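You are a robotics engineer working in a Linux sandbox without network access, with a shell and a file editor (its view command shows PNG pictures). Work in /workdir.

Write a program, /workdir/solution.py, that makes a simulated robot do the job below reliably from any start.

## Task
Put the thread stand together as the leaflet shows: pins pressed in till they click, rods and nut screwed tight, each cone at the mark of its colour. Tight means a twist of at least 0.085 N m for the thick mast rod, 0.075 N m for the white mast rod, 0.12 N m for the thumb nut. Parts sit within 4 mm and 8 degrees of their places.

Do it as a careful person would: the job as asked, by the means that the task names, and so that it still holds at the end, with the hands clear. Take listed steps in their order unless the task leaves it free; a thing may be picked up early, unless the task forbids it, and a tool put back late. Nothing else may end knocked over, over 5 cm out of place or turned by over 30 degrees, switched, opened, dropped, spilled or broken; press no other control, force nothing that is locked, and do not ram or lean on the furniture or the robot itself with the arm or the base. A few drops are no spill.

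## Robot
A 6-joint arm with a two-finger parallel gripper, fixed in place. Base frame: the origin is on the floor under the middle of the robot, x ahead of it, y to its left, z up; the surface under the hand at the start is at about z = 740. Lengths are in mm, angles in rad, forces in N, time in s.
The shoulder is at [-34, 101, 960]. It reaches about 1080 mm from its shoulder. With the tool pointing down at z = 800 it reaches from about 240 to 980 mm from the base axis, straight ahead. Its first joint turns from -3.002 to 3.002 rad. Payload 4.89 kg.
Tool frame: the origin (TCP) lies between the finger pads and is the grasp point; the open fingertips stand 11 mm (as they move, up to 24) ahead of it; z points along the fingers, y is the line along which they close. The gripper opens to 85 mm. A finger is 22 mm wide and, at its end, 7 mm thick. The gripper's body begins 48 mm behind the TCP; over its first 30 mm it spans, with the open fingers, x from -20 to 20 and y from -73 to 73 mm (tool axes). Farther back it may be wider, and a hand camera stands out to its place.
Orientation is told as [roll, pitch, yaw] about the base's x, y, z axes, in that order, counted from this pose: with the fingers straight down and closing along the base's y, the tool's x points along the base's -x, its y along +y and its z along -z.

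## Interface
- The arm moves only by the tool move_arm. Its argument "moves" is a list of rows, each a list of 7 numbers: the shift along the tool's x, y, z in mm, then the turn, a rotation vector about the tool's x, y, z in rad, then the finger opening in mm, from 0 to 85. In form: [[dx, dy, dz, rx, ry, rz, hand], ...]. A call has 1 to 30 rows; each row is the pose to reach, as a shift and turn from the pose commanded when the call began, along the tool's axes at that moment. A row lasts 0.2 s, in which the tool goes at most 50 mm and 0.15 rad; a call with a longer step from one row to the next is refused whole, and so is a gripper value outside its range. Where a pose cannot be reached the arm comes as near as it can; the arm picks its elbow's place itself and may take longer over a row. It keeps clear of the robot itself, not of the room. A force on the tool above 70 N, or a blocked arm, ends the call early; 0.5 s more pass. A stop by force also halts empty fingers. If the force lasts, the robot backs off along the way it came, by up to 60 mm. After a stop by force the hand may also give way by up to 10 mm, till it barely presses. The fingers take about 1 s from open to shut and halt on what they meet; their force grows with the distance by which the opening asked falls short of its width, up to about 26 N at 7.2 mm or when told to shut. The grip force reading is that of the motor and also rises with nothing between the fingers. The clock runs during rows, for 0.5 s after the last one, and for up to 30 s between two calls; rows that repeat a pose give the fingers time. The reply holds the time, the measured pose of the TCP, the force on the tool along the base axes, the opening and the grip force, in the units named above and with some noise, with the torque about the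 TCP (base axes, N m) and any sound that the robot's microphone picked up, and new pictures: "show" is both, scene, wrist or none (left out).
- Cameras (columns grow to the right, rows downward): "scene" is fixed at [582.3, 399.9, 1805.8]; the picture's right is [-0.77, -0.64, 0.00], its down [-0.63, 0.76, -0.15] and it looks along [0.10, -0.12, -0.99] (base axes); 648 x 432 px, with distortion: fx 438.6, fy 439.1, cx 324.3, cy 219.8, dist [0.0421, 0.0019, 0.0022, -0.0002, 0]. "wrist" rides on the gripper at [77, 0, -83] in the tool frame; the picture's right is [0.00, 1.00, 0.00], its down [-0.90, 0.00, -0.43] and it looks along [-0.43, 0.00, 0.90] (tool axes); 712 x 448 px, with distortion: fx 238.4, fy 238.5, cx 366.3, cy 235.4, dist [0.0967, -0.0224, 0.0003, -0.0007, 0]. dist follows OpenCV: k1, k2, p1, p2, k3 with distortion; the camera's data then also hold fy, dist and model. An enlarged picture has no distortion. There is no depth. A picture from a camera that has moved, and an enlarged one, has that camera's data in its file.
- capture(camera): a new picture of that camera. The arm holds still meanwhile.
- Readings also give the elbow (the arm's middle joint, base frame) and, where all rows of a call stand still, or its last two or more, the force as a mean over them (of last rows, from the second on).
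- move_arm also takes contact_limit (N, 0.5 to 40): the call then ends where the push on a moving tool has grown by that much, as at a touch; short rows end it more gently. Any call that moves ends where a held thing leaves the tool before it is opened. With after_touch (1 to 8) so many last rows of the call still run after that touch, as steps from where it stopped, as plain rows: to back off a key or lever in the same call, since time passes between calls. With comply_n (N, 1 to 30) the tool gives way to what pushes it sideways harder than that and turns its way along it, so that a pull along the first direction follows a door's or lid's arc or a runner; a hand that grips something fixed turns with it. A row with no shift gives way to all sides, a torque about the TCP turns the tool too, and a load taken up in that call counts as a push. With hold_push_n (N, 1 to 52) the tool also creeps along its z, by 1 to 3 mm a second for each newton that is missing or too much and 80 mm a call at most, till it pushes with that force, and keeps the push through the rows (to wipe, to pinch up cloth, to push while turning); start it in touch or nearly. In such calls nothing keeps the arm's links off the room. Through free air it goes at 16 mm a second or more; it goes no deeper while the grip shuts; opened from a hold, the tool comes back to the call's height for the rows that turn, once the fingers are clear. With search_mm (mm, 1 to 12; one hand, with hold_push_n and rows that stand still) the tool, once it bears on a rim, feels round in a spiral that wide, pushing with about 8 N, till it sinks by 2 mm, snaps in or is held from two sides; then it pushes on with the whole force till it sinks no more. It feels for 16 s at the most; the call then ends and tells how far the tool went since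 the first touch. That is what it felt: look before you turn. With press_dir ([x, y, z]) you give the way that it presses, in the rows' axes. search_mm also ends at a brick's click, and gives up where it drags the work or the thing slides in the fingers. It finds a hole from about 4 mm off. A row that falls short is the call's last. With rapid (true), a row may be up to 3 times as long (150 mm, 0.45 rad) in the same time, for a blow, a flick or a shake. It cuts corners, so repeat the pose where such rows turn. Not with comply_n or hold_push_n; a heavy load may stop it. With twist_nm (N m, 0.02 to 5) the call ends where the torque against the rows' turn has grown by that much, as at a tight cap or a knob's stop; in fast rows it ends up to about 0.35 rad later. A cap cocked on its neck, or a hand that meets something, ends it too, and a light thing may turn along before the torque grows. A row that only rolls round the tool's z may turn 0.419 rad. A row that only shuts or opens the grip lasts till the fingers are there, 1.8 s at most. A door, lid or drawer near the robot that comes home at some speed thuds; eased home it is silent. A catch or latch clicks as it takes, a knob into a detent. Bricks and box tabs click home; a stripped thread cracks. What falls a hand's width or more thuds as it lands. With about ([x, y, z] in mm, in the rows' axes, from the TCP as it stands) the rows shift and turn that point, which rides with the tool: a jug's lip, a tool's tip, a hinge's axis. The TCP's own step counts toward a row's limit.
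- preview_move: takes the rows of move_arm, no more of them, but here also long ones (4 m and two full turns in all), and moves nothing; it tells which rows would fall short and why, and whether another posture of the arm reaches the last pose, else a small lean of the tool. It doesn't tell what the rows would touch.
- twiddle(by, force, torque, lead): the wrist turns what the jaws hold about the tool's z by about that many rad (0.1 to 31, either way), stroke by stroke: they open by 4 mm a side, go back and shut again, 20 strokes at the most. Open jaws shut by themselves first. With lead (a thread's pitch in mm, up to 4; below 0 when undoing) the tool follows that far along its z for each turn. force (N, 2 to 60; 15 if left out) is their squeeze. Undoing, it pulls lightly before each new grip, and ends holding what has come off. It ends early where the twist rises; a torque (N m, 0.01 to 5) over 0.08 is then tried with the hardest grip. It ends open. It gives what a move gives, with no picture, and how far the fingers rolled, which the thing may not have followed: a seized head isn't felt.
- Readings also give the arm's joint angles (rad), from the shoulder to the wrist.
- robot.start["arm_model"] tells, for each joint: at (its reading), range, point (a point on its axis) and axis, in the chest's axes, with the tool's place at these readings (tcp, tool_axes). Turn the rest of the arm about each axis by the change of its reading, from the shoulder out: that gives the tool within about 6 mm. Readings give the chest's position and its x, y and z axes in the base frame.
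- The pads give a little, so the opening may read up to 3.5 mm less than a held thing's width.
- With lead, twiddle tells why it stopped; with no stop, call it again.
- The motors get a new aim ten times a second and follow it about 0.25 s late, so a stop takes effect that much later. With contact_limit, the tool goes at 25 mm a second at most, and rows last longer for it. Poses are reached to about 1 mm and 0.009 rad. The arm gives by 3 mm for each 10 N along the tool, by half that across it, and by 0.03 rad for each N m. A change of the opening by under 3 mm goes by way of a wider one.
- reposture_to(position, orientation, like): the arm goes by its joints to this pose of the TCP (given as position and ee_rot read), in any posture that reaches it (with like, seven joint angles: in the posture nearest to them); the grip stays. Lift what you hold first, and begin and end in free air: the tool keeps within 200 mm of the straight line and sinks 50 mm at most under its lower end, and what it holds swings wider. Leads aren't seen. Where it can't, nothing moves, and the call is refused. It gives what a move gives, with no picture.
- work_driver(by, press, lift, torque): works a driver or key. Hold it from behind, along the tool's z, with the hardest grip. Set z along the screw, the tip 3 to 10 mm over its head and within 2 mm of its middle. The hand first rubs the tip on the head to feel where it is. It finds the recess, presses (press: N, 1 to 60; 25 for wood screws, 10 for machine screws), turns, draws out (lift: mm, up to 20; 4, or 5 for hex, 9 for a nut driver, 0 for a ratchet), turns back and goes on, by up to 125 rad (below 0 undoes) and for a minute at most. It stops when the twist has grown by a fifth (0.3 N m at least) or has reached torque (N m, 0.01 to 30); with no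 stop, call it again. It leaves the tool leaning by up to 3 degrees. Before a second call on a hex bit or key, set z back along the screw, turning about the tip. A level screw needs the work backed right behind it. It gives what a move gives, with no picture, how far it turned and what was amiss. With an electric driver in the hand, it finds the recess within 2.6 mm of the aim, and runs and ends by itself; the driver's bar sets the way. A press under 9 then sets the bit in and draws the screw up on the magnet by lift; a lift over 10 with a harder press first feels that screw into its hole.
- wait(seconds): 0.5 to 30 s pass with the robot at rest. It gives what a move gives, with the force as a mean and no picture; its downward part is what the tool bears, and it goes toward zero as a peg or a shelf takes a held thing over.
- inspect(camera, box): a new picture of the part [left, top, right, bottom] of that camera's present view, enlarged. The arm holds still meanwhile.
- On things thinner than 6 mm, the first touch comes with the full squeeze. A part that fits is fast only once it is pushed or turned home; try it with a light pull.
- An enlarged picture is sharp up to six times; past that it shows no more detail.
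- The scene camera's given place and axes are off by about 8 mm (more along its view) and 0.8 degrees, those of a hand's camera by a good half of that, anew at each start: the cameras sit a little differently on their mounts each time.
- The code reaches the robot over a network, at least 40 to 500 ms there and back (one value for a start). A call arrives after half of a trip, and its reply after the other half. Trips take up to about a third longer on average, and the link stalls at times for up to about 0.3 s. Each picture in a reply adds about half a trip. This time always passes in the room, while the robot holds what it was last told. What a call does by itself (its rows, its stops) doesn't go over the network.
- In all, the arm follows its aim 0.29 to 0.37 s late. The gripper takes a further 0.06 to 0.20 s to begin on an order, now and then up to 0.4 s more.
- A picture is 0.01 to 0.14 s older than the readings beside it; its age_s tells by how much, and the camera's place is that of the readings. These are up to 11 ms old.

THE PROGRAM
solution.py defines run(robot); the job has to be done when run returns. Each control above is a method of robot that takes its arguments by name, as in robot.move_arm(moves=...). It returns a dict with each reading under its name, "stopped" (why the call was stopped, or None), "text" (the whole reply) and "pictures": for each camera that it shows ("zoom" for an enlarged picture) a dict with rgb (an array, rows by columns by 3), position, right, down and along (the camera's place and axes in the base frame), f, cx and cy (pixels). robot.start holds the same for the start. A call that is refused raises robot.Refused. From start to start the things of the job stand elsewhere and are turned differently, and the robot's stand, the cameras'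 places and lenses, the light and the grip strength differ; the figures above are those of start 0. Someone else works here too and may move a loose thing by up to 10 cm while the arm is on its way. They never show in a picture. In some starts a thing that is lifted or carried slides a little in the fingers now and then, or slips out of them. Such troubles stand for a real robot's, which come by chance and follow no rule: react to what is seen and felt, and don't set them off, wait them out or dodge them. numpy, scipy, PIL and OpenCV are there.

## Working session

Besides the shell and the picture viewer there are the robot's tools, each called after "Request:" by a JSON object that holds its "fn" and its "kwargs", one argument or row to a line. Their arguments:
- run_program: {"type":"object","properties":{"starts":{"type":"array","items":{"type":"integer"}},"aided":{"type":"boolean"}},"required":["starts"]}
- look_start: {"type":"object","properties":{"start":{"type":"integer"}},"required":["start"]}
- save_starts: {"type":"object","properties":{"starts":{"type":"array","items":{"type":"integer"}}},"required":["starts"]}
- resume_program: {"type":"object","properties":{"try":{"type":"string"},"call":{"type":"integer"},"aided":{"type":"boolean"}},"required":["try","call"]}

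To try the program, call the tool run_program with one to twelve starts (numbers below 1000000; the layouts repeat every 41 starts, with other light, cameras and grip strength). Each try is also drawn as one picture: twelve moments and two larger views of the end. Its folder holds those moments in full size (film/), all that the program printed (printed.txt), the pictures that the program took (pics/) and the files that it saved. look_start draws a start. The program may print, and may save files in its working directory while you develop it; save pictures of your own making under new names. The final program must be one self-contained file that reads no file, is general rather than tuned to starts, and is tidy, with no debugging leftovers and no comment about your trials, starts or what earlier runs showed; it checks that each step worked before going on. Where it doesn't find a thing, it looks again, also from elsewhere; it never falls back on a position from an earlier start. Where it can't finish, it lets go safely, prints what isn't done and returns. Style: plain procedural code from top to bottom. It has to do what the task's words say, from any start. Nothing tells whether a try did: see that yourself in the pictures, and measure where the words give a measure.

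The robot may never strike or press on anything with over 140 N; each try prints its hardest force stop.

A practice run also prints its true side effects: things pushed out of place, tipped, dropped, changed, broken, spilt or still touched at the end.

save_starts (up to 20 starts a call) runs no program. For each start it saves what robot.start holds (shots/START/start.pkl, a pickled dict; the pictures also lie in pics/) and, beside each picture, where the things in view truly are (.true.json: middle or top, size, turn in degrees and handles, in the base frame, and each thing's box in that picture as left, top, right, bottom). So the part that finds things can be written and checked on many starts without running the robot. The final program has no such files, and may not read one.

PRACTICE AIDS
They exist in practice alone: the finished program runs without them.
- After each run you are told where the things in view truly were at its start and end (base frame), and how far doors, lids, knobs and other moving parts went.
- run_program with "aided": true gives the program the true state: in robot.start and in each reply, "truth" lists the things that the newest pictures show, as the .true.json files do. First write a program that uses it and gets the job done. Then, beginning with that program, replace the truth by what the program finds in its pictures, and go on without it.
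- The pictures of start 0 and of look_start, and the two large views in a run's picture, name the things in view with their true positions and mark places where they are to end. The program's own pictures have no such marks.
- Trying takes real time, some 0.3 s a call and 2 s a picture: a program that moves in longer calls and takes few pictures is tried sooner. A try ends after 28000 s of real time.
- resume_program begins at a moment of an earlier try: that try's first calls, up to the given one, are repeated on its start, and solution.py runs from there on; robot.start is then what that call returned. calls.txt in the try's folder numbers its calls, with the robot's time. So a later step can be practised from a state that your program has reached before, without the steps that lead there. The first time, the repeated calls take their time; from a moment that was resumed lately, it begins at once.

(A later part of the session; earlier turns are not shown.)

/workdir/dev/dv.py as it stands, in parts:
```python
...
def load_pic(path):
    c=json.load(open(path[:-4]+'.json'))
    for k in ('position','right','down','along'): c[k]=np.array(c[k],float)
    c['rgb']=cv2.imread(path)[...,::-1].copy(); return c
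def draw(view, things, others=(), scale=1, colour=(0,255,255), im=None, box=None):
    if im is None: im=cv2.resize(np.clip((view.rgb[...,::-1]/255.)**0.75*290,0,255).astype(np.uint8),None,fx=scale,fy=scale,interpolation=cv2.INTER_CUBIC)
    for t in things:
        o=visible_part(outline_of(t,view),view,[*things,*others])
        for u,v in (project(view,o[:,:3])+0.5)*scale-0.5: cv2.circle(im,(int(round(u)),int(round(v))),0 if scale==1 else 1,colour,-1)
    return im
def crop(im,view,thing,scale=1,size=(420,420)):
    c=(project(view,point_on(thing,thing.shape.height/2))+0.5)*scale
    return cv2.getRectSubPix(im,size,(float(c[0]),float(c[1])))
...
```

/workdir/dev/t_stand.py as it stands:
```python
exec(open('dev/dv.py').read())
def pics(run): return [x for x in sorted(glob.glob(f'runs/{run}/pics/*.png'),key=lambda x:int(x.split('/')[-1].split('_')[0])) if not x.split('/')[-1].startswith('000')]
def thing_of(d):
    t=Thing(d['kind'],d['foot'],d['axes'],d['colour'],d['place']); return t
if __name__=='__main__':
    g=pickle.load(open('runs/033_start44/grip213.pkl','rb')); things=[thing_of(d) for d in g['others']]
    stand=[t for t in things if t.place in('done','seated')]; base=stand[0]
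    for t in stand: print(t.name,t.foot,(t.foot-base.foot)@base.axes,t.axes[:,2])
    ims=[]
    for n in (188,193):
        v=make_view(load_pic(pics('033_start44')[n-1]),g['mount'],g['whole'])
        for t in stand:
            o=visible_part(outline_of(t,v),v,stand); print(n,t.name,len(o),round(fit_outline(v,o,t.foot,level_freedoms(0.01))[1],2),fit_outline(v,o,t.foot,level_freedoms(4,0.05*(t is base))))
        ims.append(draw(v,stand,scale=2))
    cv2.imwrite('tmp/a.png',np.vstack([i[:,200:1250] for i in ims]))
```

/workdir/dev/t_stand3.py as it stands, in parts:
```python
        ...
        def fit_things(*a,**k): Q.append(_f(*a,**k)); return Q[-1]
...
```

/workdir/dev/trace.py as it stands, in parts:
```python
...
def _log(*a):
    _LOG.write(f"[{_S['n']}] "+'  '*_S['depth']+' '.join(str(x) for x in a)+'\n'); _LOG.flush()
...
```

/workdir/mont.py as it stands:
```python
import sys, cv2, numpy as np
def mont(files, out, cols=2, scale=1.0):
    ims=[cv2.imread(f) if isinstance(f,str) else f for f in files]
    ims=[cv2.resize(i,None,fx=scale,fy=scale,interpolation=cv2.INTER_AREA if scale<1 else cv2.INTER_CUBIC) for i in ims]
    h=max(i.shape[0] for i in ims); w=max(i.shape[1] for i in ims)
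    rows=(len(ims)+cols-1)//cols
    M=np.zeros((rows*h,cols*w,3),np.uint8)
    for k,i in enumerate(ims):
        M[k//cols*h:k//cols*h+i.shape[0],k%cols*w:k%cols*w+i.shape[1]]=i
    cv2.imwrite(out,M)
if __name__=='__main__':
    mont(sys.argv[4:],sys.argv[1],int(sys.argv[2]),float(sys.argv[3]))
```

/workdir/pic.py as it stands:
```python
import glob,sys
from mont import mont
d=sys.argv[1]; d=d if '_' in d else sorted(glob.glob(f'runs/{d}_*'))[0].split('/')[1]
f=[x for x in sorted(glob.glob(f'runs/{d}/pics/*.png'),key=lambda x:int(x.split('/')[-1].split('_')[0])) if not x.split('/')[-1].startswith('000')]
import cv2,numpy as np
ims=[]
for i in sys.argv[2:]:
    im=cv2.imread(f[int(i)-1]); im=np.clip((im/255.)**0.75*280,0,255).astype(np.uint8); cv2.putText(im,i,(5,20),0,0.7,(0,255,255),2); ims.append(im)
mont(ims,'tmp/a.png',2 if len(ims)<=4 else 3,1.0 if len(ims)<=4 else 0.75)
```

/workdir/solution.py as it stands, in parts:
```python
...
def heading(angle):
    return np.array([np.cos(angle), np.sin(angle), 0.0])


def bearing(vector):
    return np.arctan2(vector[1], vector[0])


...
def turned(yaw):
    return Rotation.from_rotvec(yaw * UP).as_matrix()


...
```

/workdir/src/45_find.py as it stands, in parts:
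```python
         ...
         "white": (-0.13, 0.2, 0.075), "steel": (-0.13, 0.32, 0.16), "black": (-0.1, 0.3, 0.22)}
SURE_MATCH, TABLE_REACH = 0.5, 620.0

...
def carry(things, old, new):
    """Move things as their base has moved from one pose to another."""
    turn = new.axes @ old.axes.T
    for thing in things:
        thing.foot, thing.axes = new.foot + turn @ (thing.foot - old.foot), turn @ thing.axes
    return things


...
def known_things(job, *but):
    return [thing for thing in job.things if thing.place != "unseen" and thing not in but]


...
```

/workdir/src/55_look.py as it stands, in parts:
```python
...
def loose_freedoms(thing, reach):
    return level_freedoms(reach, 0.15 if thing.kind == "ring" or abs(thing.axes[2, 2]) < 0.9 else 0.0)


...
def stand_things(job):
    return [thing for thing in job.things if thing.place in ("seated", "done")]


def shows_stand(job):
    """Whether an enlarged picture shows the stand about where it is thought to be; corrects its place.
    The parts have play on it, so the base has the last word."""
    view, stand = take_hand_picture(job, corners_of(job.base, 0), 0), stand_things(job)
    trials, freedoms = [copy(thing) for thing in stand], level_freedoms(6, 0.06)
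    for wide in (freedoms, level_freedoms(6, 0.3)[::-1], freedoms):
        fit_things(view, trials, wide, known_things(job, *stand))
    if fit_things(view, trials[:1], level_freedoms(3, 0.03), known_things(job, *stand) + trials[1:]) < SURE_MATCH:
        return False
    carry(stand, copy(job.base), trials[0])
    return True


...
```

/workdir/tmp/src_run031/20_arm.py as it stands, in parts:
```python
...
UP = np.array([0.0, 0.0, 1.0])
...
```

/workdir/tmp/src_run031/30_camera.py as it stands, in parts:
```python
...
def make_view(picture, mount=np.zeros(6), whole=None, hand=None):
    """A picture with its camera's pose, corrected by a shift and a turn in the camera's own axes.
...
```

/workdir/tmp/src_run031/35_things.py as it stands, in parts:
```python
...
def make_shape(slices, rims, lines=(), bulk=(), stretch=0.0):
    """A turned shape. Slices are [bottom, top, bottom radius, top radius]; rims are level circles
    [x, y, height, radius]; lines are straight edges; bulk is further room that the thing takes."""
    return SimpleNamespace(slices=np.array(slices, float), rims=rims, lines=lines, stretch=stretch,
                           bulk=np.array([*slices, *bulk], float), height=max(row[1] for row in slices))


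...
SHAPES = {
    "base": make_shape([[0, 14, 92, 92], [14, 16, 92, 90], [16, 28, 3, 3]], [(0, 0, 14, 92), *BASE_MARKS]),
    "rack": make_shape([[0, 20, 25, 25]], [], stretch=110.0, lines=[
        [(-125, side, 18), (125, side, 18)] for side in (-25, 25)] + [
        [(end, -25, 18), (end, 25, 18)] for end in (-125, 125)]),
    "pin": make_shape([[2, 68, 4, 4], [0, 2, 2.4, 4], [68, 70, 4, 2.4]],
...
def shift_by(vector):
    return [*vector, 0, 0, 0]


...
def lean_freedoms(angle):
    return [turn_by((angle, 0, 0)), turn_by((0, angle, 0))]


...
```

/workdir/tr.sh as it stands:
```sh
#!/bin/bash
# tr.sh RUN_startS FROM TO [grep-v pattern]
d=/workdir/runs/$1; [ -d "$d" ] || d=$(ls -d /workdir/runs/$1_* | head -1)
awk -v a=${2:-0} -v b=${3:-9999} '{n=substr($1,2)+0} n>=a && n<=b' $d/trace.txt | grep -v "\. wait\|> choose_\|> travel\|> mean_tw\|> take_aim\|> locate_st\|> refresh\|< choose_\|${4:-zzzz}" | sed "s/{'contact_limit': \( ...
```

```bash
cd /workdir && grep -c "base has been moved\|found anew" runs/*/printed.txt | grep -v ":0"; grep "not where it was seen" runs/*/printed.txt; cat runs/029_start23/printed.txt; ls runs/029_start23 | grep -v pkl
```

```text
runs/015_start0/printed.txt:1
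runs/018_start2/printed.txt:3
runs/024_start15/printed.txt:1
runs/025_start48/printed.txt:2
runs/025_start51/printed.txt:1
runs/027_start48/printed.txt:1
runs/028_start52/printed.txt:1
runs/029_start25/printed.txt:1
runs/019_start2/printed.txt:Trying again: the holder is not where it was seen.
runs/021_start10/printed.txt:Trying again: the holder is not where it was seen.
runs/024_start0/printed.txt:Trying again: the holder is not where it was seen.
runs/024_start14/printed.txt:Trying again: the holder is not where it was seen.
runs/025_start42/printed.txt:Trying again: the pin is not where it was seen.
runs/025_start42/printed.txt:Trying again: the pin is not where it was seen.
runs/025_start42/printed.txt:Stopped: the pin is not where it was seen. Not done: pin, holder, holder, holder, red cone, green cone, blue cone, white rod, ring, nut.
runs/028_start13/printed.txt:Trying again: the red cone is not where it was seen.
runs/028_start47/printed.txt:Trying again: the holder is not where it was seen.
runs/029_start23/printed.txt:Trying again: the ring is not where it was seen.
runs/032_start19/printed.txt:Trying again: the thick rod is not where it was seen.
runs/033_start22/printed.txt:Trying again: the pin is not where it was seen.
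runs/033_start44/printed.txt:Trying again: the holder is not where it was seen.
runs/033_start8/printed.txt:Trying again: the pin is not where it was seen.
Trying again: the ring is not where it was seen.
The thread stand is assembled.
calls.txt
film
film.png
pics
printed.txt
solution.py
spots104.png
trace.txt
```

```bash
cd /workdir && for r in 018_start2 024_start15 025_start48 025_start51 027_start48 028_start52 029_start25; do echo == $r; grep -B4 -A3 "base has been moved" runs/$r/trace.txt | grep -v "^\[[0-9]*\] *\. " | cut -c1-220 | head -14; done
```

```text
== 018_start2
[482]     > locate_stand
[483]       UNCONFIRMED pic 94 <base done [314.5 637.  740.3] lean0.0> q=0.48 moved=[0. 0. 0.] true-est=[ 0.5  0.  -0.3] ttilt=0 tyaw=-66.0
[484]     ! locate_stand the base has been moved
[484]   ! seat_part the base has been moved
[484] ! do_step the base has been moved
[484] > do_step ring
[484]   > seat_part ring
[484]     > choose_seating ring
--
[586]     > travel [ 311.   635.7 1003. ]/0.42/-0.00
[587]     > locate_stand
[588]       UNCONFIRMED pic 123 <base done [314.1 638.1 740.3] lean0.0> q=0.50 moved=[0. 0. 0.] true-est=[ 0.9 -1.1 -0.3] ttilt=0 tyaw=-66.0
[589]     ! locate_stand the base has been moved
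[589]   ! seat_part the base has been moved
== 024_start15
[43]     > locate_stand
[44]       UNCONFIRMED pic 20 <base done [642.9 262.3 740.1] lean0.0> q=0.10 moved=[0. 0. 0.] true-est=[23.1 79.7 -0.1] ttilt=0 tyaw=-101.0
[45]     ! locate_stand the base has been moved
[45]   ! seat_part the base has been moved
[45] ! do_step the base has been moved
[45] > do_step thick rod
[45]   > seat_part thick rod
[45]     > choose_seating thick rod
== 025_start48
[695]   > travel [ 643.   262.3 1010. ]/0.21/0.00
[696]   > locate_stand
[697]     UNCONFIRMED pic 100 <base done [643.  262.3 740. ] lean0.0> q=0.40 moved=[0. 0. 0.] true-est=[ 1.  -1.3  0. ] ttilt=0 tyaw=-101.0
[698]   ! locate_stand the base has been moved
[698] ! check_stand the base has been moved
[698] > check_stand [thick rod pin pin pin]
[699]   > travel [ 644.1  260.3 1010. ]/0.21/0.00
[700]   > locate_stand
[701]     UNCONFIRMED pic 102 <base done [644.1 260.3 740. ] lean0.0> q=0.35 moved=[0. 0. 0.] true-est=[-0.1  0.7  0. ] ttilt=0 tyaw=-101.0
[702]   ! locate_stand the base has been moved
[702] ! check_stand the base has been moved
[702] > travel [ 452.7  175.1 1040. ]/0.10/0.00
== 025_start51
[41]     > locate_stand
[42]       UNCONFIRMED pic 21 <base done [675.3 391.3 740.1] lean0.0> q=0.08 moved=[0. 0. 0.] true-est=[56.7 39.7 -0.1] ttilt=0 tyaw=-107.0
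[43]     ! locate_stand the base has been moved
[43]   ! seat_part the base has been moved
[43] ! do_step the base has been moved
[43] > do_step thick rod
[43]   > seat_part thick rod
[43]     > choose_seating thick rod
== 027_start48
[727]     > locate_stand
[728]       UNCONFIRMED pic 77 <base done [642.8 262.2 739.9] lean0.0> q=0.37 moved=[0. 0. 0.] true-est=[ 1.2 -1.2  0.1] ttilt=0 tyaw=-102.0
[729]     ! locate_stand the base has been moved
[729]   ! seat_part the base has been moved
[729] ! do_step the base has been moved
[729] > do_step ring
[729]   > seat_part ring
[729]     > choose_seating ring
== 028_start52
[753]   > check_seated nut
[753]     > travel [ 368.1  591.3 1009.5]/0.89/0.00
[753]     > locate_stand
[754]       UNCONFIRMED pic 105 <base done [368.1 591.3 739.5] lean0.0> q=0.30 moved=[0. 0. 0.] true-est=[-0.1 -1.3  0.5] ttilt=0 tyaw=-72.0
[755]     ! locate_stand the base has been moved
[755]   ! check_seated the base has been moved
[755] ! do_step the base has been moved
[755] > do_step nut
[755]   > check_seated nut
[755]     > travel [ 368.2  591.8 1009.5]/0.89/0.00
== 029_start25
[716]     > travel [ 711.8  261.4 1009.5]/0.19/0.00
[717]     > locate_stand
[718]       UNCONFIRMED pic 102 <base done [711.8 261.4 739.5] lean0.0> q=0.44 moved=[0. 0. 0.] 
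[719]     ! locate_stand the base has been moved
[719]   ! check_seated the base has been moved
[719] ! do_step the base has been moved
[719] > do_step nut
[719]   > check_seated nut
[719]     > travel [ 714.6  258.8 1009.5]/0.18/0.00
```

```bash
cd /workdir && python3 - <<'E'
import re
p='src/55_look.py'; s=open(p).read()
s=s.replace("known_things(job, *stand) + trials[1:]) < SURE_MATCH:","known_things(job, *stand) + trials[1:]) < CLOSE_MATCH:")
open(p,'w').write(s)
p='src/45_find.py'; s=open(p).read()
s=s.replace("SURE_MATCH, TABLE_REACH = 0.5, 620.0","SURE_MATCH, CLOSE_MATCH, TABLE_REACH = 0.5, 0.68, 620.0")
open(p,'w').write(s)
E
cat > dev/shifter.py <<'E'


# ======== practice: falsify the program's idea of where the stand is, as if it had been moved
_Q={'rng':np.random.default_rng(3),'last':-1}
_locate_stand0=locate_stand
def locate_stand(job):
    rng=_Q['rng']; count=len(stand_things(job))
    if count!=_Q['last'] and rng.random()<0.6:
        _Q['last']=count; old=copy(job.base); new=copy(old)
        new.foot=old.foot+rng.choice([3,15,40,90])*heading(rng.uniform(0,7)); new.axes=turned(rng.uniform(-0.4,0.4))@old.axes
        carry(stand_things(job),old,new)
        try: _locate_stand0(job)
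        finally: _log('NOTE shift',count,'by',new.foot-old.foot,'left',job.base.foot-old.foot,'%.1f deg'%np.degrees(bearing(job.base.axes[:,0]@old.axes)))
    else: _locate_stand0(job)
E
./build.sh dev/trace.py && cat dev/shifter.py >> solution.py; python3 dev/lint.py; cat build.sh summ.py
```

```text
2156 solution.py
unused top: []
attrs never read: set()
long: []
#!/bin/sh
cd /workdir && cat src/*.py "$@" > solution.py && python3 -m py_compile solution.py && wc -l solution.py
"""summ.py RUN [startS] [-a]: one line for each step that was not plain"""
import sys,glob,re
pat=f"runs/{sys.argv[1]}_"+(sys.argv[2] if len(sys.argv)>2 and sys.argv[2][0]=='s' else '*')
def num(s): return [float(x) for x in re.findall(r'-?\d+\.?\d*',s)]
for d in sorted(glob.glob(pat),key=lambda x:int(x.split('start')[1])):
    print('==',d[5:]); cur=None; out=[]
    for l in open(d+'/trace.txt'):
        m=re.match(r'\[(\d+)\] +(.*)',l)
        if not m: out.append(['TB '+l.rstrip()[:150],True]); continue
        n,t=m.groups()
        if t.startswith('> do_step'): cur=[f"{n} {t[10:]}:",False]; out.append(cur); touches=0
        if cur is None:
            if t.startswith('!'): out.append([f"{n} {t[:100]}",True])
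            continue
        if t.startswith('< touch_down'): cur[0]+=f" {num(t)[0]:.1f}"; touches+=1; cur[1]|=touches>2
        elif t.startswith('INHAND'):
            mv=num(t.split('moved')[1].split('lean')[0]); e=num(t.split('true-est')[1]) if 'true-est' in t else None
            if 'UNSEEN' in t or max(map(abs,mv))>2.5 or (e and max(map(abs,e[:3]))>2):
                cur[0]+=f" [{'UNSEEN ' if 'UNSEEN' in t else ''}p{t.split()[2]} mv{mv[0]},{mv[2]} lean{num(t.split('lean')[1])[0]}"+(f" err{e[0]},{e[2]} tilt{e[3]:.0f}]" if e else ']'); cur[1]=True
        elif t.startswith('RIM') and num(t.split('q=')[1])[0]<0.5: cur[0]+=f" rimq{num(t.split('q=')[1])[0]}"; cur[1]=True
        elif re.match(r'< (start_thread|press_held_pin|slide_down) False',t): cur[0]+='F'; cur[1]=True
        elif t.startswith('> follow_ch'): cur[0]+='c' if float(cur[0].split()[-1])<3.6 else ''
        elif t.startswith('> press_with'): cur[0]+=' tips'; cur[1]=True
        elif t.startswith('> search'): cur[0]+=' search'; cur[1]=True
        elif t.startswith('> put_on'): cur[0]+=f' putdown@{n}'; cur[1]=True
        elif t.startswith('! do_step'): cur[0]+=f" !{n} {t[10:70]}"; cur[1]=True
        elif t.startswith('DROP') or t.startswith('NOTE'): cur[0]+=' '+t[:170]; cur[1]=True
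        elif t.startswith('< mean_twist') and '-t' in sys.argv: cur[0]+=f" T{num(t)[0]:.2f}"; cur[1]=True
    for s,odd in out:
        if odd or '-a' in sys.argv: print('  ',s[:420])
```

Request:
{"fn": "run_program", "kwargs": {
  "starts": [44,25]
}}

```text
start 44: the program ran to its end; ended at 1892 s after 856 calls; force stops 0; side effects: none; picture: runs/034_start44/film.png
truly, at the start (base frame, mm): thread stand base middle [713.0, 355.0, 754.0], turned -104.0 degrees; cone holder middle [764.0, 609.0, 758.0], turned -162.0 degrees; red thread cone middle [826.0, 549.0, 782.0], turned -104.0 degrees; cone holder middle [650.0, 589.0, 758.0], turned -170.0 degrees; green thread cone middle [963.0, 557.0, 782.0], turned 95.0 degrees; cone holder middle [548.0, 423.0, 758.0], turned 154.0 degrees; blue thread cone middle [481.0, 527.0, 782.0], turned 65.0 degrees; thread guide ring middle [531.0, 85.0, 746.0], turned -56.0 degrees; spool pin middle [620.0, 191.0, 780.0], turned -99.0 degrees; spool pin middle [664.0, 184.0, 780.0], turned -99.0 degrees; spool pin middle [708.0, 177.0, 780.0], turned -99.0 degrees; thick mast rod middle [763.0, 169.0, 793.0], turned -99.0 degrees; white mast rod middle [817.0, 160.0, 793.0], turned -99.0 degrees; thumb nut middle [829.0, 68.0, 748.0], turned -68.0 degrees; pink kit box inner wall middle [662.0, -53.0, 741.0], turned to 0.0 degrees (shut 90.0, open 0.0); pink kit box wall top middle [658.0, -79.0, 741.0], turned to -0.0 degrees (shut 90.0, open 0.0)
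truly, at the end (base frame, mm): thread stand base middle [713.0, 354.0, 754.0], turned -104.0 degrees; red thread cone middle [698.0, 403.0, 798.0], turned -154.0 degrees; cone holder middle [677.0, 316.0, 774.0], turned 180.0 degrees; green thread cone middle [678.0, 316.0, 798.0], turned 86.0 degrees; blue thread cone middle [764.0, 341.0, 798.0], turned 40.0 degrees; thread guide ring middle [713.0, 354.0, 923.0], turned 46.0 degrees; spool pin middle [698.0, 404.0, 780.0], turned -137.0 degrees; spool pin middle [677.0, 317.0, 780.0], turned -86.0 degrees; thick mast rod middle [713.0, 354.0, 805.0], turned -14.0 degrees; white mast rod middle [713.0, 354.0, 890.0], turned -13.0 degrees; thumb nut middle [713.0, 354.0, 937.0], turned -39.0 degrees; pin block middle [718.0, 175.0, 750.0], turned -99.0 degrees; pink kit box right front ear middle [555.0, -88.0, 741.0], turned to -0.0 degrees (shut 90.0, open 0.0)
truly, parts that move: pink kit box inner wall turns from 90 (shut) to 0 (open) degrees: 0 at the start, 0 to 0 on the way, 0 at the end; pink kit box wall top turns from 90 (shut) to 0 (open) degrees: -0 at the start, -0 to -0 on the way, -0 at the end; pink kit box right front ear turns from 90 (shut) to 0 (open) degrees: -0 at the start, -0 to -0 on the way, -0 at the end; pink kit box right side turns from 90 (shut) to 0 (open) degrees: -0 at the start, -0 to -0 on the way, -0 at the end; pink kit box front wall turns from 90 (shut) to 0 (open) degrees: -0 at the start, -0 to -0 on the way, -0 at the end; pink kit box left front ear turns from 90 (shut) to 0 (open) degrees: -0 at the start, -0 to -0 on the way, -0 at the end; pink kit box right back ear turns from 90 (shut) to 0 (open) degrees: 0 at the start, 0 to 0 on the way, 0 at the end; pink kit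 box back wall turns from 90 (shut) to 0 (open) degrees: -0 at the start, -0 to -0 on the way, -0 at the end
Trying again: the base had to be found anew.
Trying again: the base had to be found anew.
Trying again: the holder slipped out of the fingers.
Trying again: the base had to be found anew.
Trying again: the base had to be found anew.
Trying again: the base had to be found anew.
Trying again: the base had to be found anew.
Trying again: the ring slipped out of the fingers.
Trying again: the base had to be found anew.
Trying again: the ring does not show in its place.
Stopped: the red cone does not show in its place. Not done: the last check.

start 25: the program ran to its end; ended at 3199 s after 1224 calls; force stops 0; side effects: none; picture: runs/034_start25/film.png
truly, at the start (base frame, mm): thread stand base middle [710.0, 262.0, 754.0], turned -107.0 degrees; cone holder middle [537.0, 364.0, 758.0], turned 88.0 degrees; red thread cone middle [745.0, 551.0, 782.0], turned 22.0 degrees; cone holder middle [791.0, 472.0, 758.0], turned 5.0 degrees; green thread cone middle [881.0, 354.0, 782.0], turned -107.0 degrees; cone holder middle [577.0, 430.0, 758.0], turned -85.0 degrees; blue thread cone middle [654.0, 524.0, 782.0], turned -31.0 degrees; thread guide ring middle [519.0, -15.0, 746.0], turned 59.0 degrees; spool pin middle [553.0, 135.0, 780.0], turned -110.0 degrees; spool pin middle [596.0, 119.0, 780.0], turned -110.0 degrees; spool pin middle [638.0, 103.0, 780.0], turned -110.0 degrees; thick mast rod middle [690.0, 84.0, 793.0], turned -110.0 degrees; white mast rod middle [741.0, 66.0, 793.0], turned -110.0 degrees; thumb nut middle [789.0, 19.0, 748.0], turned -142.0 degrees
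truly, at the end (base frame, mm): thread stand base middle [794.0, 238.0, 754.0], turned -108.0 degrees; red thread cone middle [784.0, 289.0, 798.0], turned -73.0 degrees; green thread cone middle [756.0, 202.0, 798.0], turned -116.0 degrees; blue thread cone middle [844.0, 222.0, 798.0], turned -56.0 degrees; thread guide ring middle [794.0, 238.0, 923.0], turned 157.0 degrees; thick mast rod middle [794.0, 238.0, 805.0], turned -30.0 degrees; white mast rod middle [794.0, 238.0, 890.0], turned -27.0 degrees; thumb nut middle [794.0, 238.0, 937.0], turned 132.0 degrees; pin block middle [647.0, 100.0, 750.0], turned -110.0 degrees; pink kit box right front ear middle [555.0, -159.0, 741.0], turned to -0.0 degrees (shut 90.0, open 0.0); pink kit box inner wall middle [662.0, -124.0, 741.0], turned to 0.0 degrees (shut 90.0, open 0.0)
truly, parts that move: pink kit box right front ear turns from 90 (shut) to 0 (open) degrees: -0 at the start, -0 to -0 on the way, -0 at the end; pink kit box inner wall turns from 90 (shut) to 0 (open) degrees: 0 at the start, 0 to 0 on the way, 0 at the end; pink kit box right side turns from 90 (shut) to 0 (open) degrees: -0 at the start, -0 to -0 on the way, -0 at the end; pink kit box wall top turns from 90 (shut) to 0 (open) degrees: -0 at the start, -0 to -0 on the way, -0 at the end; pink kit box front wall turns from 90 (shut) to 0 (open) degrees: -0 at the start, -0 to -0 on the way, -0 at the end; pink kit box left front ear turns from 90 (shut) to 0 (open) degrees: -0 at the start, -0 to -0 on the way, -0 at the end; pink kit box left side turns from 90 (shut) to 0 (open) degrees: -0 at the start, -0 to -0 on the way, -0 at the end; pink kit box right back ear turns from 90 (shut) to 0 (open) degrees: 0 at the start, 0 to 0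 on the way, 0 at the end
Trying again: the base had to be found anew.
Trying again: the base had to be found anew.
Trying again: the pin slipped out of the fingers.
Trying again: the base had to be found anew.
Trying again: the holder slipped out of the fingers.
Trying again: the base had to be found anew.
Trying again: the base had to be found anew.
Trying again: the red cone slipped out of the fingers.
Trying again: the base had to be found anew.
Trying again: the base had to be found anew.
Trying again: the ring does not show in its place.
Trying again: the base had to be found anew.
Trying again: the base had to be found anew.
Trying again: the base had to be found anew.
Trying again: the nut does not show in its place.
Trying again: the nut is nowhere to be seen.
Trying again: the nut is nowhere to be seen.
Trying again: the nut is nowhere to be seen.
Trying again: the nut is nowhere to be seen.
Trying again: the nut is nowhere to be seen.
Stopped: the nut is nowhere to be seen. Not done: nut.
```

```bash
cd /workdir; grep -h "NOTE shift" runs/034_start44/trace.txt | cut -c1-150; echo; grep -h "NOTE shift" runs/034_start25/trace.txt | cut -c1-150; python3 summ.py 034 | sed 's/the //g; s/NOTE //g; s/DROP.*{/{/' | cut -c1-260
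```

```text
[41]     NOTE shift 1 by [ 2.3 -1.9  0. ] left [-0.3  0.   0. ] 0.0 deg
[127]     NOTE shift 2 by [-3.   0.3  0. ] left [ 0.  -0.2  0. ] -0.1 deg
[183]     NOTE shift 3 by [28.  28.6  0. ] left [-0.1  0.1  0. ] -0.0 deg
[221]     NOTE shift 4 by [-39.7   5.1   0. ] left [0.1 0.  0. ] 0.0 deg
[369]     NOTE shift 7 by [  2.4 -14.8   0. ] left [ 0. -0.  0.] 0.1 deg
[401]     NOTE shift 8 by [34.5 20.3  0. ] left [ 0.  -0.1  0. ] -0.1 deg
[423]     NOTE shift 9 by [-1.7 -2.4  0. ] left [-0.2 -0.3  0. ] 0.0 deg
[476]     NOTE shift 11 by [ 21.1 -87.5   0. ] left [-0.3  0.3  0. ] 0.1 deg
[585]     NOTE shift 12 by [38.9  9.4  0. ] left [-0.1 -0.6  0. ] -0.2 deg
[842]     NOTE shift 14 by [ 18.5 -35.5   0. ] left [ 0.1 -1.   0. ] -0.4 deg

[42]     NOTE shift 1 by [ 2.3 -1.9  0. ] left [ 83.2 -24.2   0. ] -0.6 deg
[144]     NOTE shift 2 by [-3.   0.3  0. ] left [0.2 0.2 0. ] -0.0 deg
[198]     NOTE shift 3 by [28.  28.6  0. ] left [-0.2 -0.1  0. ] -0.1 deg
[297]     NOTE shift 4 by [-39.7   5.1   0. ] left [ 0.  -0.2  0. ] 0.0 deg
[443]     NOTE shift 7 by [  2.4 -14.8   0. ] left [0. 0. 0.] 0.0 deg
[475]     NOTE shift 8 by [34.5 20.3  0. ] left [-0.2 -0.2  0. ] -0.1 deg
[539]     NOTE shift 9 by [-1.7 -2.4  0. ] left [0.1 0.4 0. ] 0.1 deg
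[582]     NOTE shift 11 by [ 21.1 -87.5   0. ] left [-0.2  0.1  0. ] 0.3 deg
[665]     NOTE shift 12 by [38.9  9.4  0. ] left [-0.1 -0.1  0. ] -0.3 deg
[737]     NOTE shift 13 by [ 18.5 -35.5   0. ] left [-0.6 -0.2  0. ] 0.1 deg
[888]     NOTE shift 14 by [ -1.6 -14.9   0. ] left [-0.4  0.1  0. ] 3.1 deg
== 034_start25
   26 thick rod: shift 1 by [ 2.3 -1.9  0. ] left [ 83.2 -24.2   0. ] -0.6 deg !42 base had to be found anew
   42 thick rod: -0.1 2.0c shift 2 by [-3.   0.3  0. ] left [0.2 0.2 0. ] -0.0 deg
   184 pin: shift 3 by [28.  28.6  0. ] left [-0.2 -0.1  0. ] -0.1 deg !198 base had to be found anew
   198 pin: -2.6 DROP pin slipped out of fingers tcp [756.2 202.7 845. ] base [795.4 237.8 739.7] set() !213 pin slipped out of fingers
   213 pin: search 1 spots no found(lean4 ) 0.1 2.9c
   283 pin: shift 4 by [-39.7   5.1   0. ] left [ 0.  -0.2  0. ] 0.0 deg !297 base had to be found anew
   321 holder: DROP holder slipped out of fingers tcp [537.9 364.4 876.1] base [795.4 237.6 739.7] set() !338 holder slipped out of fingers
   338 holder: search 1 spots no found(lean1 ) 0.2 14.3
   427 holder: shift 7 by [  2.4 -14.8   0. ] left [0. 0. 0.] 0.0 deg !443 base had to be found anew
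   461 blue cone: shift 8 by [34.5 20.3  0. ] left [-0.2 -0.2  0. ] -0.1 deg !475 base had to be found anew
   475 blue cone: rimq0.0 15.6
   487 red cone: DROP red cone slipped out of fingers tcp [767.  399.3 926.5] base [795.3 237.7 739.7] set() !501 red cone slipped out of fingers
   501 red cone: search 2 spots no found(lean0 ) shift 9 by [-1.7 -2.4  0. ] left [0.1 0.4 0. ] 0.1 deg rimq0.41 14.6
   550 green cone: rimq0.18 15.3
   571 white rod: shift 11 by [ 21.1 -87.5   0. ] left [-0.2  0.1  0. ] 0.3 deg !582 base had to be found anew
   582 white rod: -0.6 5.8 shift 12 by [38.9  9.4  0. ] left [-0.1 -0.1  0. ] -0.3 deg !665 base had to be found anew
   667 ring: -0.5 11.9 !699 ring does not show in its place
   699 ring: search 2 spots found(lean1 )
   721 nut: shift 13 by [ 18.5 -35.5   0. ] left [-0.6 -0.2  0. ] 0.1 deg !737 base had to be found anew
   737 nut: -3.3 [p196 mv-3.0,0.0 lean2.3] 0.4 3.0c shift 14 by [ -1.6 -14.9   0. ] left [-0.4  0.1  0. ] 3.1 deg !888 base had to be found anew
   888 nut: !890 base had to be found anew
   890 nut: !893 nut does not show in its place
   893 nut: search 1 spots no no no no no !945 nut is nowhere to be seen
   945 nut: search 1 spots no no no no no no no !1009 nut is nowhere to be seen
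   1009 nut: search 1 spots no no no no no !1061 nut is nowhere to be seen
   1061 nut: search 1 spots no no no no no !1113 nut is nowhere to be seen
   1113 nut: search 1 spots no no no no no !1165 nut is nowhere to be seen
   1165 nut: search 1 spots no no no no no no !1223 nut is nowhere to be seen
== 034_start44
   26 thick rod: shift 1 by [ 2.3 -1.9  0. ] left [-0.3  0.   0. ] 0.0 deg -0.1 5.8 shift 2 by [-3.   0.3  0. ] left [ 0.  -0.2  0. ] -0.1 deg
   167 pin: shift 3 by [28.  28.6  0. ] left [-0.1  0.1  0. ] -0.0 deg !183 base had to be found anew
   208 pin: shift 4 by [-39.7   5.1   0. ] left [0.1 0.  0. ] 0.0 deg !221 base had to be found anew
   280 holder: DROP holder slipped out of fingers tcp [650.3 587.8 879. ] base [712.8 353.6 739.8] set() !297 holder slipped out of fingers
   297 holder: search 2 spots found(lean1 ) [p75 mv-0.1,2.9 lean3.5] -0.0 14.8
   353 holder: shift 7 by [  2.4 -14.8   0. ] left [ 0. -0.  0.] 0.1 deg !369 base had to be found anew
   387 blue cone: shift 8 by [34.5 20.3  0. ] left [ 0.  -0.1  0. ] -0.1 deg !401 base had to be found anew
   401 blue cone: rimq0.25 15.1
   413 red cone: shift 9 by [-1.7 -2.4  0. ] left [-0.2 -0.3  0. ] 0.0 deg 14.9
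   465 white rod: shift 11 by [ 21.1 -87.5   0. ] left [-0.3  0.3  0. ] 0.1 deg !476 base had to be found anew
   476 white rod: -0.2 5.7 shift 12 by [38.9  9.4  0. ] left [-0.1 -0.6  0. ] -0.2 deg !585 base had to be found anew
   587 ring: DROP ring slipped out of fingers tcp [534.2  78.9 876.8] base [712.7 353.2 739.8] set() !602 ring slipped out of fingers
   602 ring: search 1 spots no found(lean0 ) -0.0 15.9
   658 nut: -0.2 3.0c shift 14 by [ 18.5 -35.5   0. ] left [ 0.1 -1.   0. ] -0.4 deg !842 base had to be found anew
```

View /workdir/runs/034_start25/film.png

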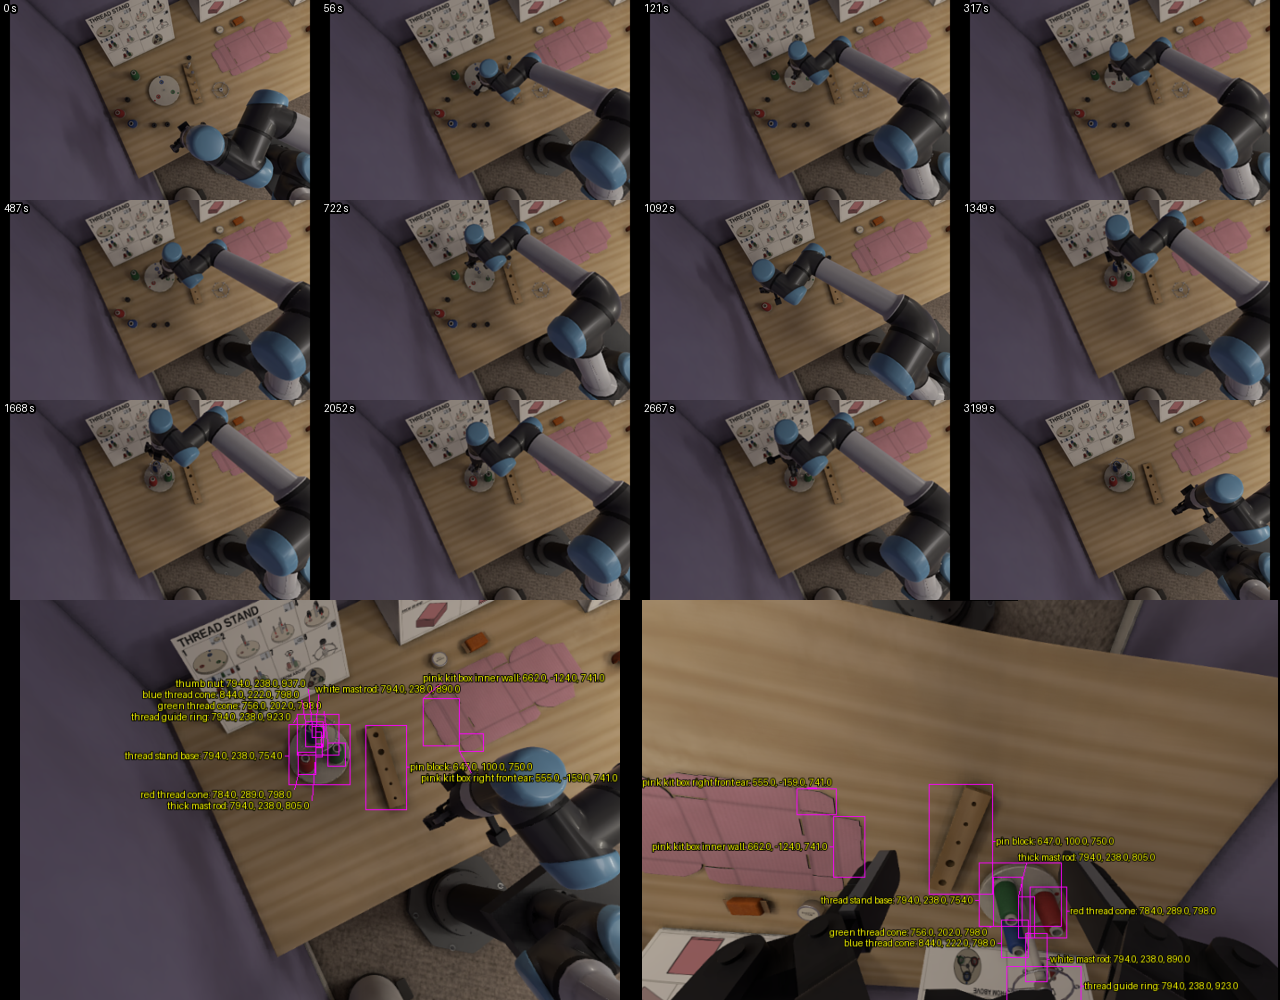

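```bash
cd /workdir && ./tr.sh 034_start44 836 856 | cut -c1-210; echo; ./tr.sh 034_start25 884 894 | cut -c1-210; echo;  ./tr.sh 034_start25 690 700 | cut -c1-210
```

```text
[837] < mean_twist 0.187 10s
[838] m 1 p=[711.4 352.8 956.2] F=[-0.28 0.69 0.12] w=45.9 
[839] m 8 L6 p=[711.8 352.9 986.6] F=[-0.4 0.1 0.0] w=45.9 
[839] < screw_tight None 301s
[839] > check_seated nut
[840] m 2 p=[713.1 353.2 1009.3] F=[0.0 -0.5 0.3] w=45.9 
[842] ! locate_stand the base had to be found anew
[842] NOTE shift 14 by [ 18.5 -35.5 0. ] left [ 0.1 -1. 0. ] -0.4 deg
[842] ! check_seated the base had to be found anew
[842] ! do_step the base had to be found anew
[842] > do_step nut
[842] > check_seated nut
[844] confirm pic 161 <nut seated [712. 353. 930.1] lean0.0> q=0.90 moved=[-1. -0.4 0. ] 
[844] > check_stand [thick rod pin pin pin holder]
[845] m 1 p=[713.1 353.2 1009.4] F=[-0.07 0.11 0.24] w=85.4 
[848] confirm pic 164 <red cone done [697.8 402.1 756.5] lean0.0> q=0.61 moved=[-0.9 -2.5 0. ] 
[849] confirm pic 165 <green cone done [677.6 314.5 756.5] lean0.0> q=0.61 moved=[-0.3 -0.2 0. ] 
[850] confirm pic 166 <blue cone done [763.2 340.4 756.5] lean0.0> q=0.71 moved=[0.6 0.7 0. ] 
[851] UNCONFIRMED pic 167 <ring done [713.1 353.2 919.2] lean0.0> q=0.48 moved=[0. 0. 0.] 
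[851] ! check_stand the ring does not show in its place
[851] > check_stand [thick rod pin pin pin holder]
[852] m 1 p=[713.1 353.3 1009.4] F=[0.13 0.11 -0.11] w=85.4 
[855] UNCONFIRMED pic 170 <red cone done [698.7 406. 756.8] lean0.0> q=0.37 moved=[0. 0. 0.] 
[855] ! check_stand the red cone does not show in its place
[856] m 10 p=[437.4 206.5 1041.3] F=[0.6 1.2 0.6] w=85.4 

[884] m 1 p=[795.7 238.7 953.0] F=[-0.22 -0.14 -0.25] w=45.8 
[885] m 8 L6 p=[795.0 239.0 984.0] F=[0.5 -0.1 -0.2] w=45.8 
[885] < screw_tight None 278s
[885] > check_seated nut
[886] m 5 p=[794.7 237.2 1009.8] F=[-0.8 -0.6 -0.2] w=45.8 
[888] ! locate_stand the base had to be found anew
[888] NOTE shift 14 by [ -1.6 -14.9 0. ] left [-0.4 0.1 0. ] 3.1 deg
[888] ! check_seated the base had to be found anew
[888] ! do_step the base had to be found anew
[888] > do_step nut
[888] > check_seated nut
[890] ! locate_stand the base had to be found anew
[890] ! check_seated the base had to be found anew
[890] ! do_step the base had to be found anew
[890] > do_step nut
[890] > check_seated nut
[893] UNCONFIRMED pic 204 <nut seated [795.3 237.3 876.1] lean43.0> q=0.00 moved=[0. 0. 0.] 
[893] ! check_seated the nut does not show in its place
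[893] ! do_step the nut does not show in its place
[893] > do_step nut
[893] > search <nut unseen [795.3 237.3 876.1] lean43.0> [795.3 237.3 812.6]
[894] m 11 p=[469.1 136.5 1039.0] F=[0.2 0.3 1.0] w=45.8 

[691] m 6 L6 p=[801.1 242.8 944.0] F=[-2.4 2.0 2.5] w=24.5 
[693] m 2 p=[801.0 242.9 944.0] F=[-1.0 0.7 0.0] w=24.5 
[693] < slide_down True 6s
[693] < feel_into_place True 17s
[693] > let_go seated
[694] m 1 p=[801.0 242.9 944.0] F=[-0.38 0.09 -0.02] w=34.1 
[695] m 7 L6 p=[800.9 242.5 971.4] F=[-0.1 -0.3 -1.1] w=34.1 
[695] < seat_part None 25s
[695] > check_seated ring
[696] UNCONFIRMED pic 173 <ring seated [795.5 237.7 916.7] lean0.0> q=0.43 moved=[0. 0. 0.] 
[697] m 8 p=[794.8 238.0 1009.6] F=[-1.2 -0.6 -0.2] w=34.1 
[699] UNCONFIRMED pic 175 <ring seated [795.7 237.7 916.6] lean1.8> q=0.41 moved=[0. 0. 0.] 
[699] ! check_seated the ring does not show in its place
[699] ! do_step the ring does not show in its place
[699] > do_step ring
[699] > search <ring unseen [795.7 237.7 916.6] lean1.8> [795.7 237.7 840.7]
[700] m 11 p=[467.7 131.4 1038.9] F=[0.2 0.2 -0.8] w=34.1 
```

```bash
cd /workdir && python3 - <<'E'
p='src/45_find.py'; s=open(p).read()
s=s.replace("    turn = new.axes @ old.axes.T\n","    turn = turned(bearing(new.axes[:, 0]) - bearing(old.axes[:, 0]))\n")
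open(p,'w').write(s)
E
for k in "ring seated" "ring done" "cone done" "nut seated" "nut done"; do echo "$k: "; grep -h "\(confirm\|UNCONFIRMED\) pic.*$k" runs/0{29,31,32,33,34}_*/trace.txt | sed 's/.*q=\([0-9.]*\).*/\1/' | sort | tr '\n' ' ' | cut -c1-400; echo; done; python3 pic.py 034_start25 173 175
```

```text
ring seated: 
0.41 0.43 0.50 0.52 0.55 0.57 0.58 0.60 0.60 0.61 0.61 0.61 0.62 0.62 0.62 0.62 0.64 0.64 0.64 0.64 0.64 0.64 0.65 0.65 0.65 0.66 0.66 0.66 0.66 0.66 0.68 0.68 0.71 

ring done: 
0.48 0.56 0.58 0.58 0.58 0.59 0.61 0.61 0.61 0.62 0.62 0.62 0.62 0.64 0.64 0.65 0.65 0.65 0.66 0.66 0.67 0.67 0.67 0.68 0.68 0.70 0.70 0.70 0.79 

cone done: 
0.37 0.61 0.61 0.71 0.71 0.72 0.73 0.73 0.74 0.74 0.74 0.74 0.74 0.74 0.75 0.75 0.76 0.76 0.76 0.76 0.76 0.76 0.76 0.76 0.77 0.77 0.77 0.77 0.77 0.78 0.78 0.78 0.78 0.79 0.79 0.79 0.79 0.79 0.79 0.79 0.79 0.79 0.79 0.79 0.79 0.79 0.79 0.79 0.80 0.80 0.80 0.80 0.80 0.80 0.80 0.80 0.80 0.81 0.81 0.81 0.81 0.81 0.81 0.81 0.81 0.82 0.82 0.82 0.82 0.82 0.82 0.82 0.83 0.83 0.83 0.83 0.84 0.84 0.84 0.84 

nut seated: 
0.00 0.87 0.87 0.89 0.89 0.89 0.90 0.91 0.91 0.91 0.91 0.91 0.91 0.92 0.92 0.92 0.92 0.93 0.93 0.93 0.93 0.94 0.94 0.94 0.94 0.94 0.95 0.95 0.95 0.95 0.95 0.95 0.96 0.96 0.96 0.96 0.96 0.96 0.97 0.97 0.97 0.97 0.97 0.97 0.97 0.97 0.97 0.97 0.97 0.97 0.98 0.98 0.98 0.98 0.98 0.99 0.99 0.99 0.99 1.00 

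nut done: 
0.85 0.88 0.88 0.88 0.89 0.89 0.90 0.91 0.91 0.91 0.92 0.92 0.93 0.93 0.93 0.93 0.93 0.93 0.93 0.93 0.94 0.94 0.95 0.95 0.95 0.95 0.96 0.96 
```

View /workdir/tmp/a.png

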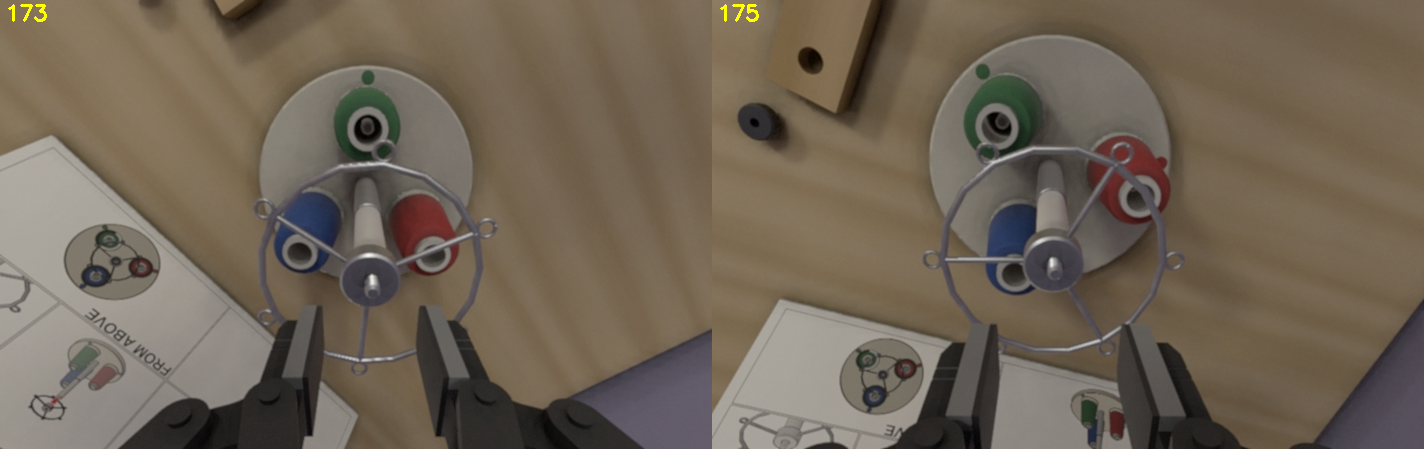

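```bash
cd /workdir && cat > dev/t_ring.py <<'E'
exec(open('dev/t_stand.py').read().split("if __name__")[0])
import re
def cases(pats):
    for run in [os.path.basename(r) for pat in pats for r in sorted(glob.glob(f'runs/{pat}*'))]:
        tr=open(f'runs/{run}/trace.txt').read(); f=pics(run)
        gs=sorted(glob.glob(f'runs/{run}/grip*.pkl'))
        if not gs: continue
        g=pickle.load(open(gs[-1],'rb')); others=[thing_of(d) for d in g['others']]
        ring=[t for t in others if t.kind=='ring']
        if g['thing']['kind']!='nut': continue
        for m in re.finditer(r'(?:confirm|UNCONFIRMED) pic (\d+) <ring (seated|done|loose) \[(.*?)\].*?q=(\S+)',tr):
            pre=tr[:m.start()]; w=float(re.findall(r' w=(\S+)',pre)[-1]); pic=load_pic(f[int(m[1])-1])
            yield run,m,g,others,ring[0],pic,w
def view_of(g,pic,w):
    v=make_view(pic,g['mount'],g['whole']); gv=make_view(g['pic']); 
    return v
if __name__=='__main__':
    ims=[]
    for run,m,g,others,ring,pic,w in cases(['034_start25','031_start33']):
        if m[2]=='loose': continue
        v=view_of(g,pic,w); r=copy(ring); o=[t for t in others if t is not ring]
        q=fit_things(v,[r],loose_freedoms(r,4),o); print(run,m[1],m[4],q,r.foot)
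        ims.append(crop(draw(v,[r],o,scale=3),v,r,3,(850,800)))
    cv2.imwrite('tmp/a.png',np.hstack([ims[1],ims[2]]))
E
python3 dev/t_ring.py
```

```text
034_start25 173 0.43 0.4177151998612051 [796.23 238.24 913.94]
034_start25 175 0.41 0.4193743210936036 [796.85 237.06 913.94]
031_start33 97 0.66 0.6141519394283997 [678.68 298.63 917.28]
031_start33 112 0.58 0.6058697016255228 [677.56 297.86 917.28]
```

View /workdir/tmp/a.png

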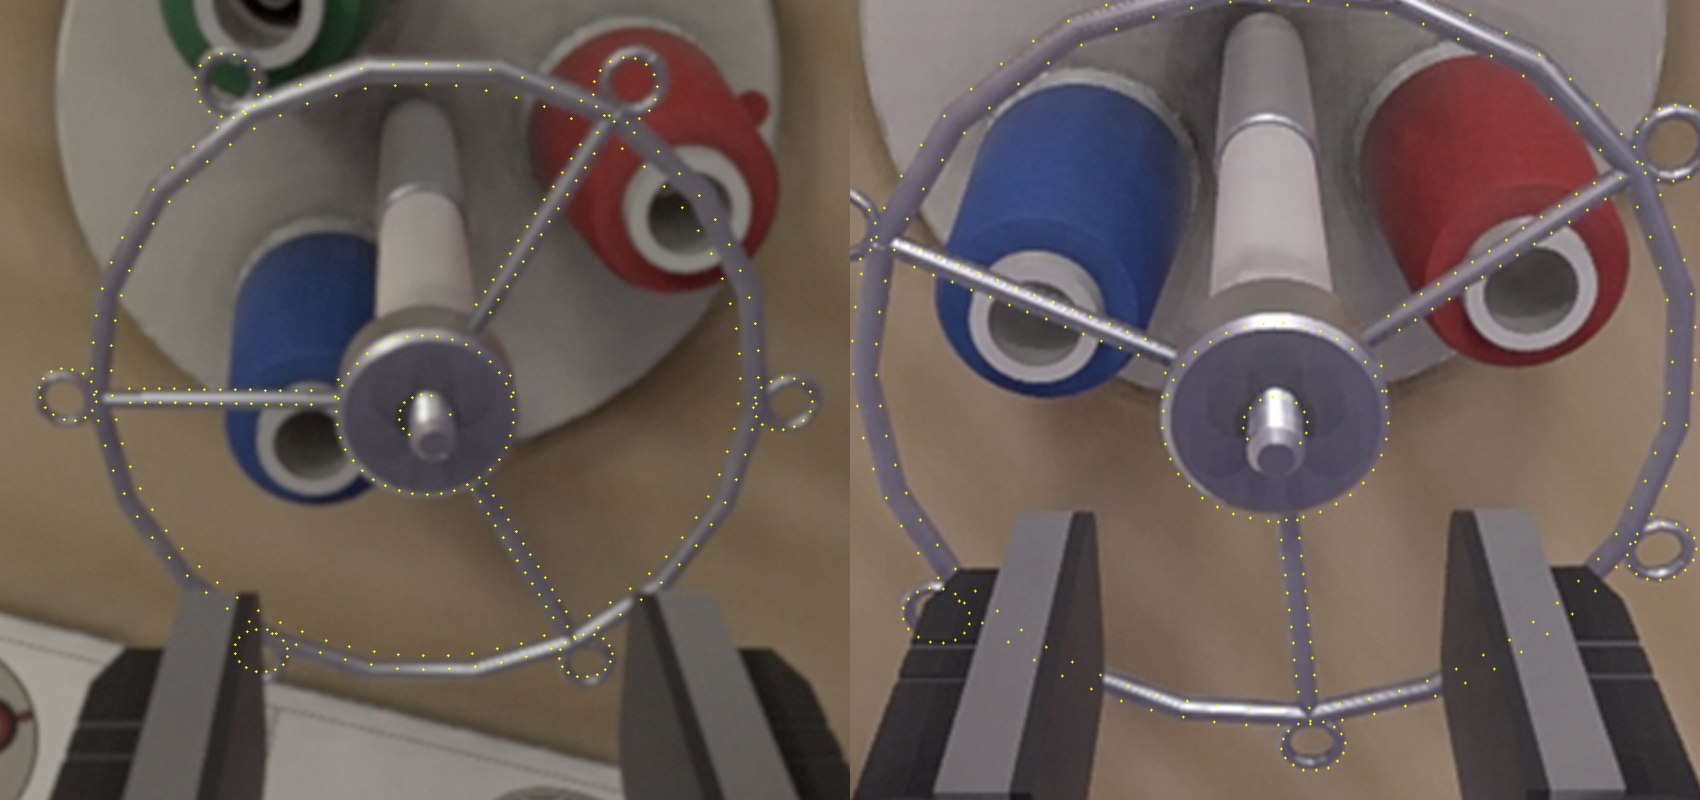

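```bash
cd /workdir && cat > dev/t_ring2.py <<'E'
exec(open('dev/t_ring.py').read().split("if __name__")[0])
old=SHAPES['ring']
def poly(r_in,r_out,eye=(50.7,4.1)):
    a=np.arange(19)*np.pi/9
    eyes=[(*(eye[0]*heading(x))[:2],6,eye[1]) for x in np.arange(6)*np.pi/3]
    return make_shape([[0,12,12.5,12.5]],[(0,0,12,12.2),(0,0,12,3.5),*eyes],lines=list(old.lines)+[[r*heading(p)+6*UP,r*heading(q)+6*UP] for r in (r_in,r_out) for p,q in zip(a,a[1:])],bulk=[[4,8,57,57]])
shapes={'circle':old,'p44.6/47.4':poly(44.6,47.4),'p44.8/47.2':poly(44.8,47.2),'p44.4/47.6':poly(44.4,47.6)}
res={}
for run,m,g,others,ring,pic,w in cases(['034','031']):
    if m[2]=='loose': continue
    v=view_of(g,pic,w); o=[t for t in others if t is not ring]; row=[]
    for k,sh in shapes.items():
        for lean in (0,1):
            r=copy(ring); r.shape=sh; r.foot=np.array([float(x) for x in m[3].split()]); r.axes=turned(bearing(r.axes[:,0]))
            fr=loose_freedoms(r,4)+(lean_freedoms(0.03)+[shift_by(UP)] if lean else [])
            q=fit_things(v,[r],fr,o); res.setdefault((k,lean),[]).append(q); row.append(f"{q:.2f}")
    print(run,m[1],m[4],*row,'lean %.1f'%np.degrees(np.arccos(r.axes[2,2])),'z %.1f'%(r.foot[2]-float(m[3].split()[2])))
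for k,v in res.items(): print(k,np.mean(v).round(2),np.min(v).round(2))
E
python3 dev/t_ring2.py
```

```text
Traceback (most recent call last):
  File "/workdir/dev/t_ring2.py", line 1, in <module>
    exec(open('dev/t_ring.py').read().split("if __name__")[0])
    ~~~~^^^^^^^^^^^^^^^^^^^^^^^^^^^^^^^^^^^^^^^^^^^^^^^^^^^^^^
  File "<string>", line 1
    exec(open('dev/t_stand.py').read().split("
                                             ^
SyntaxError: unterminated string literal (detected at line 1)
```

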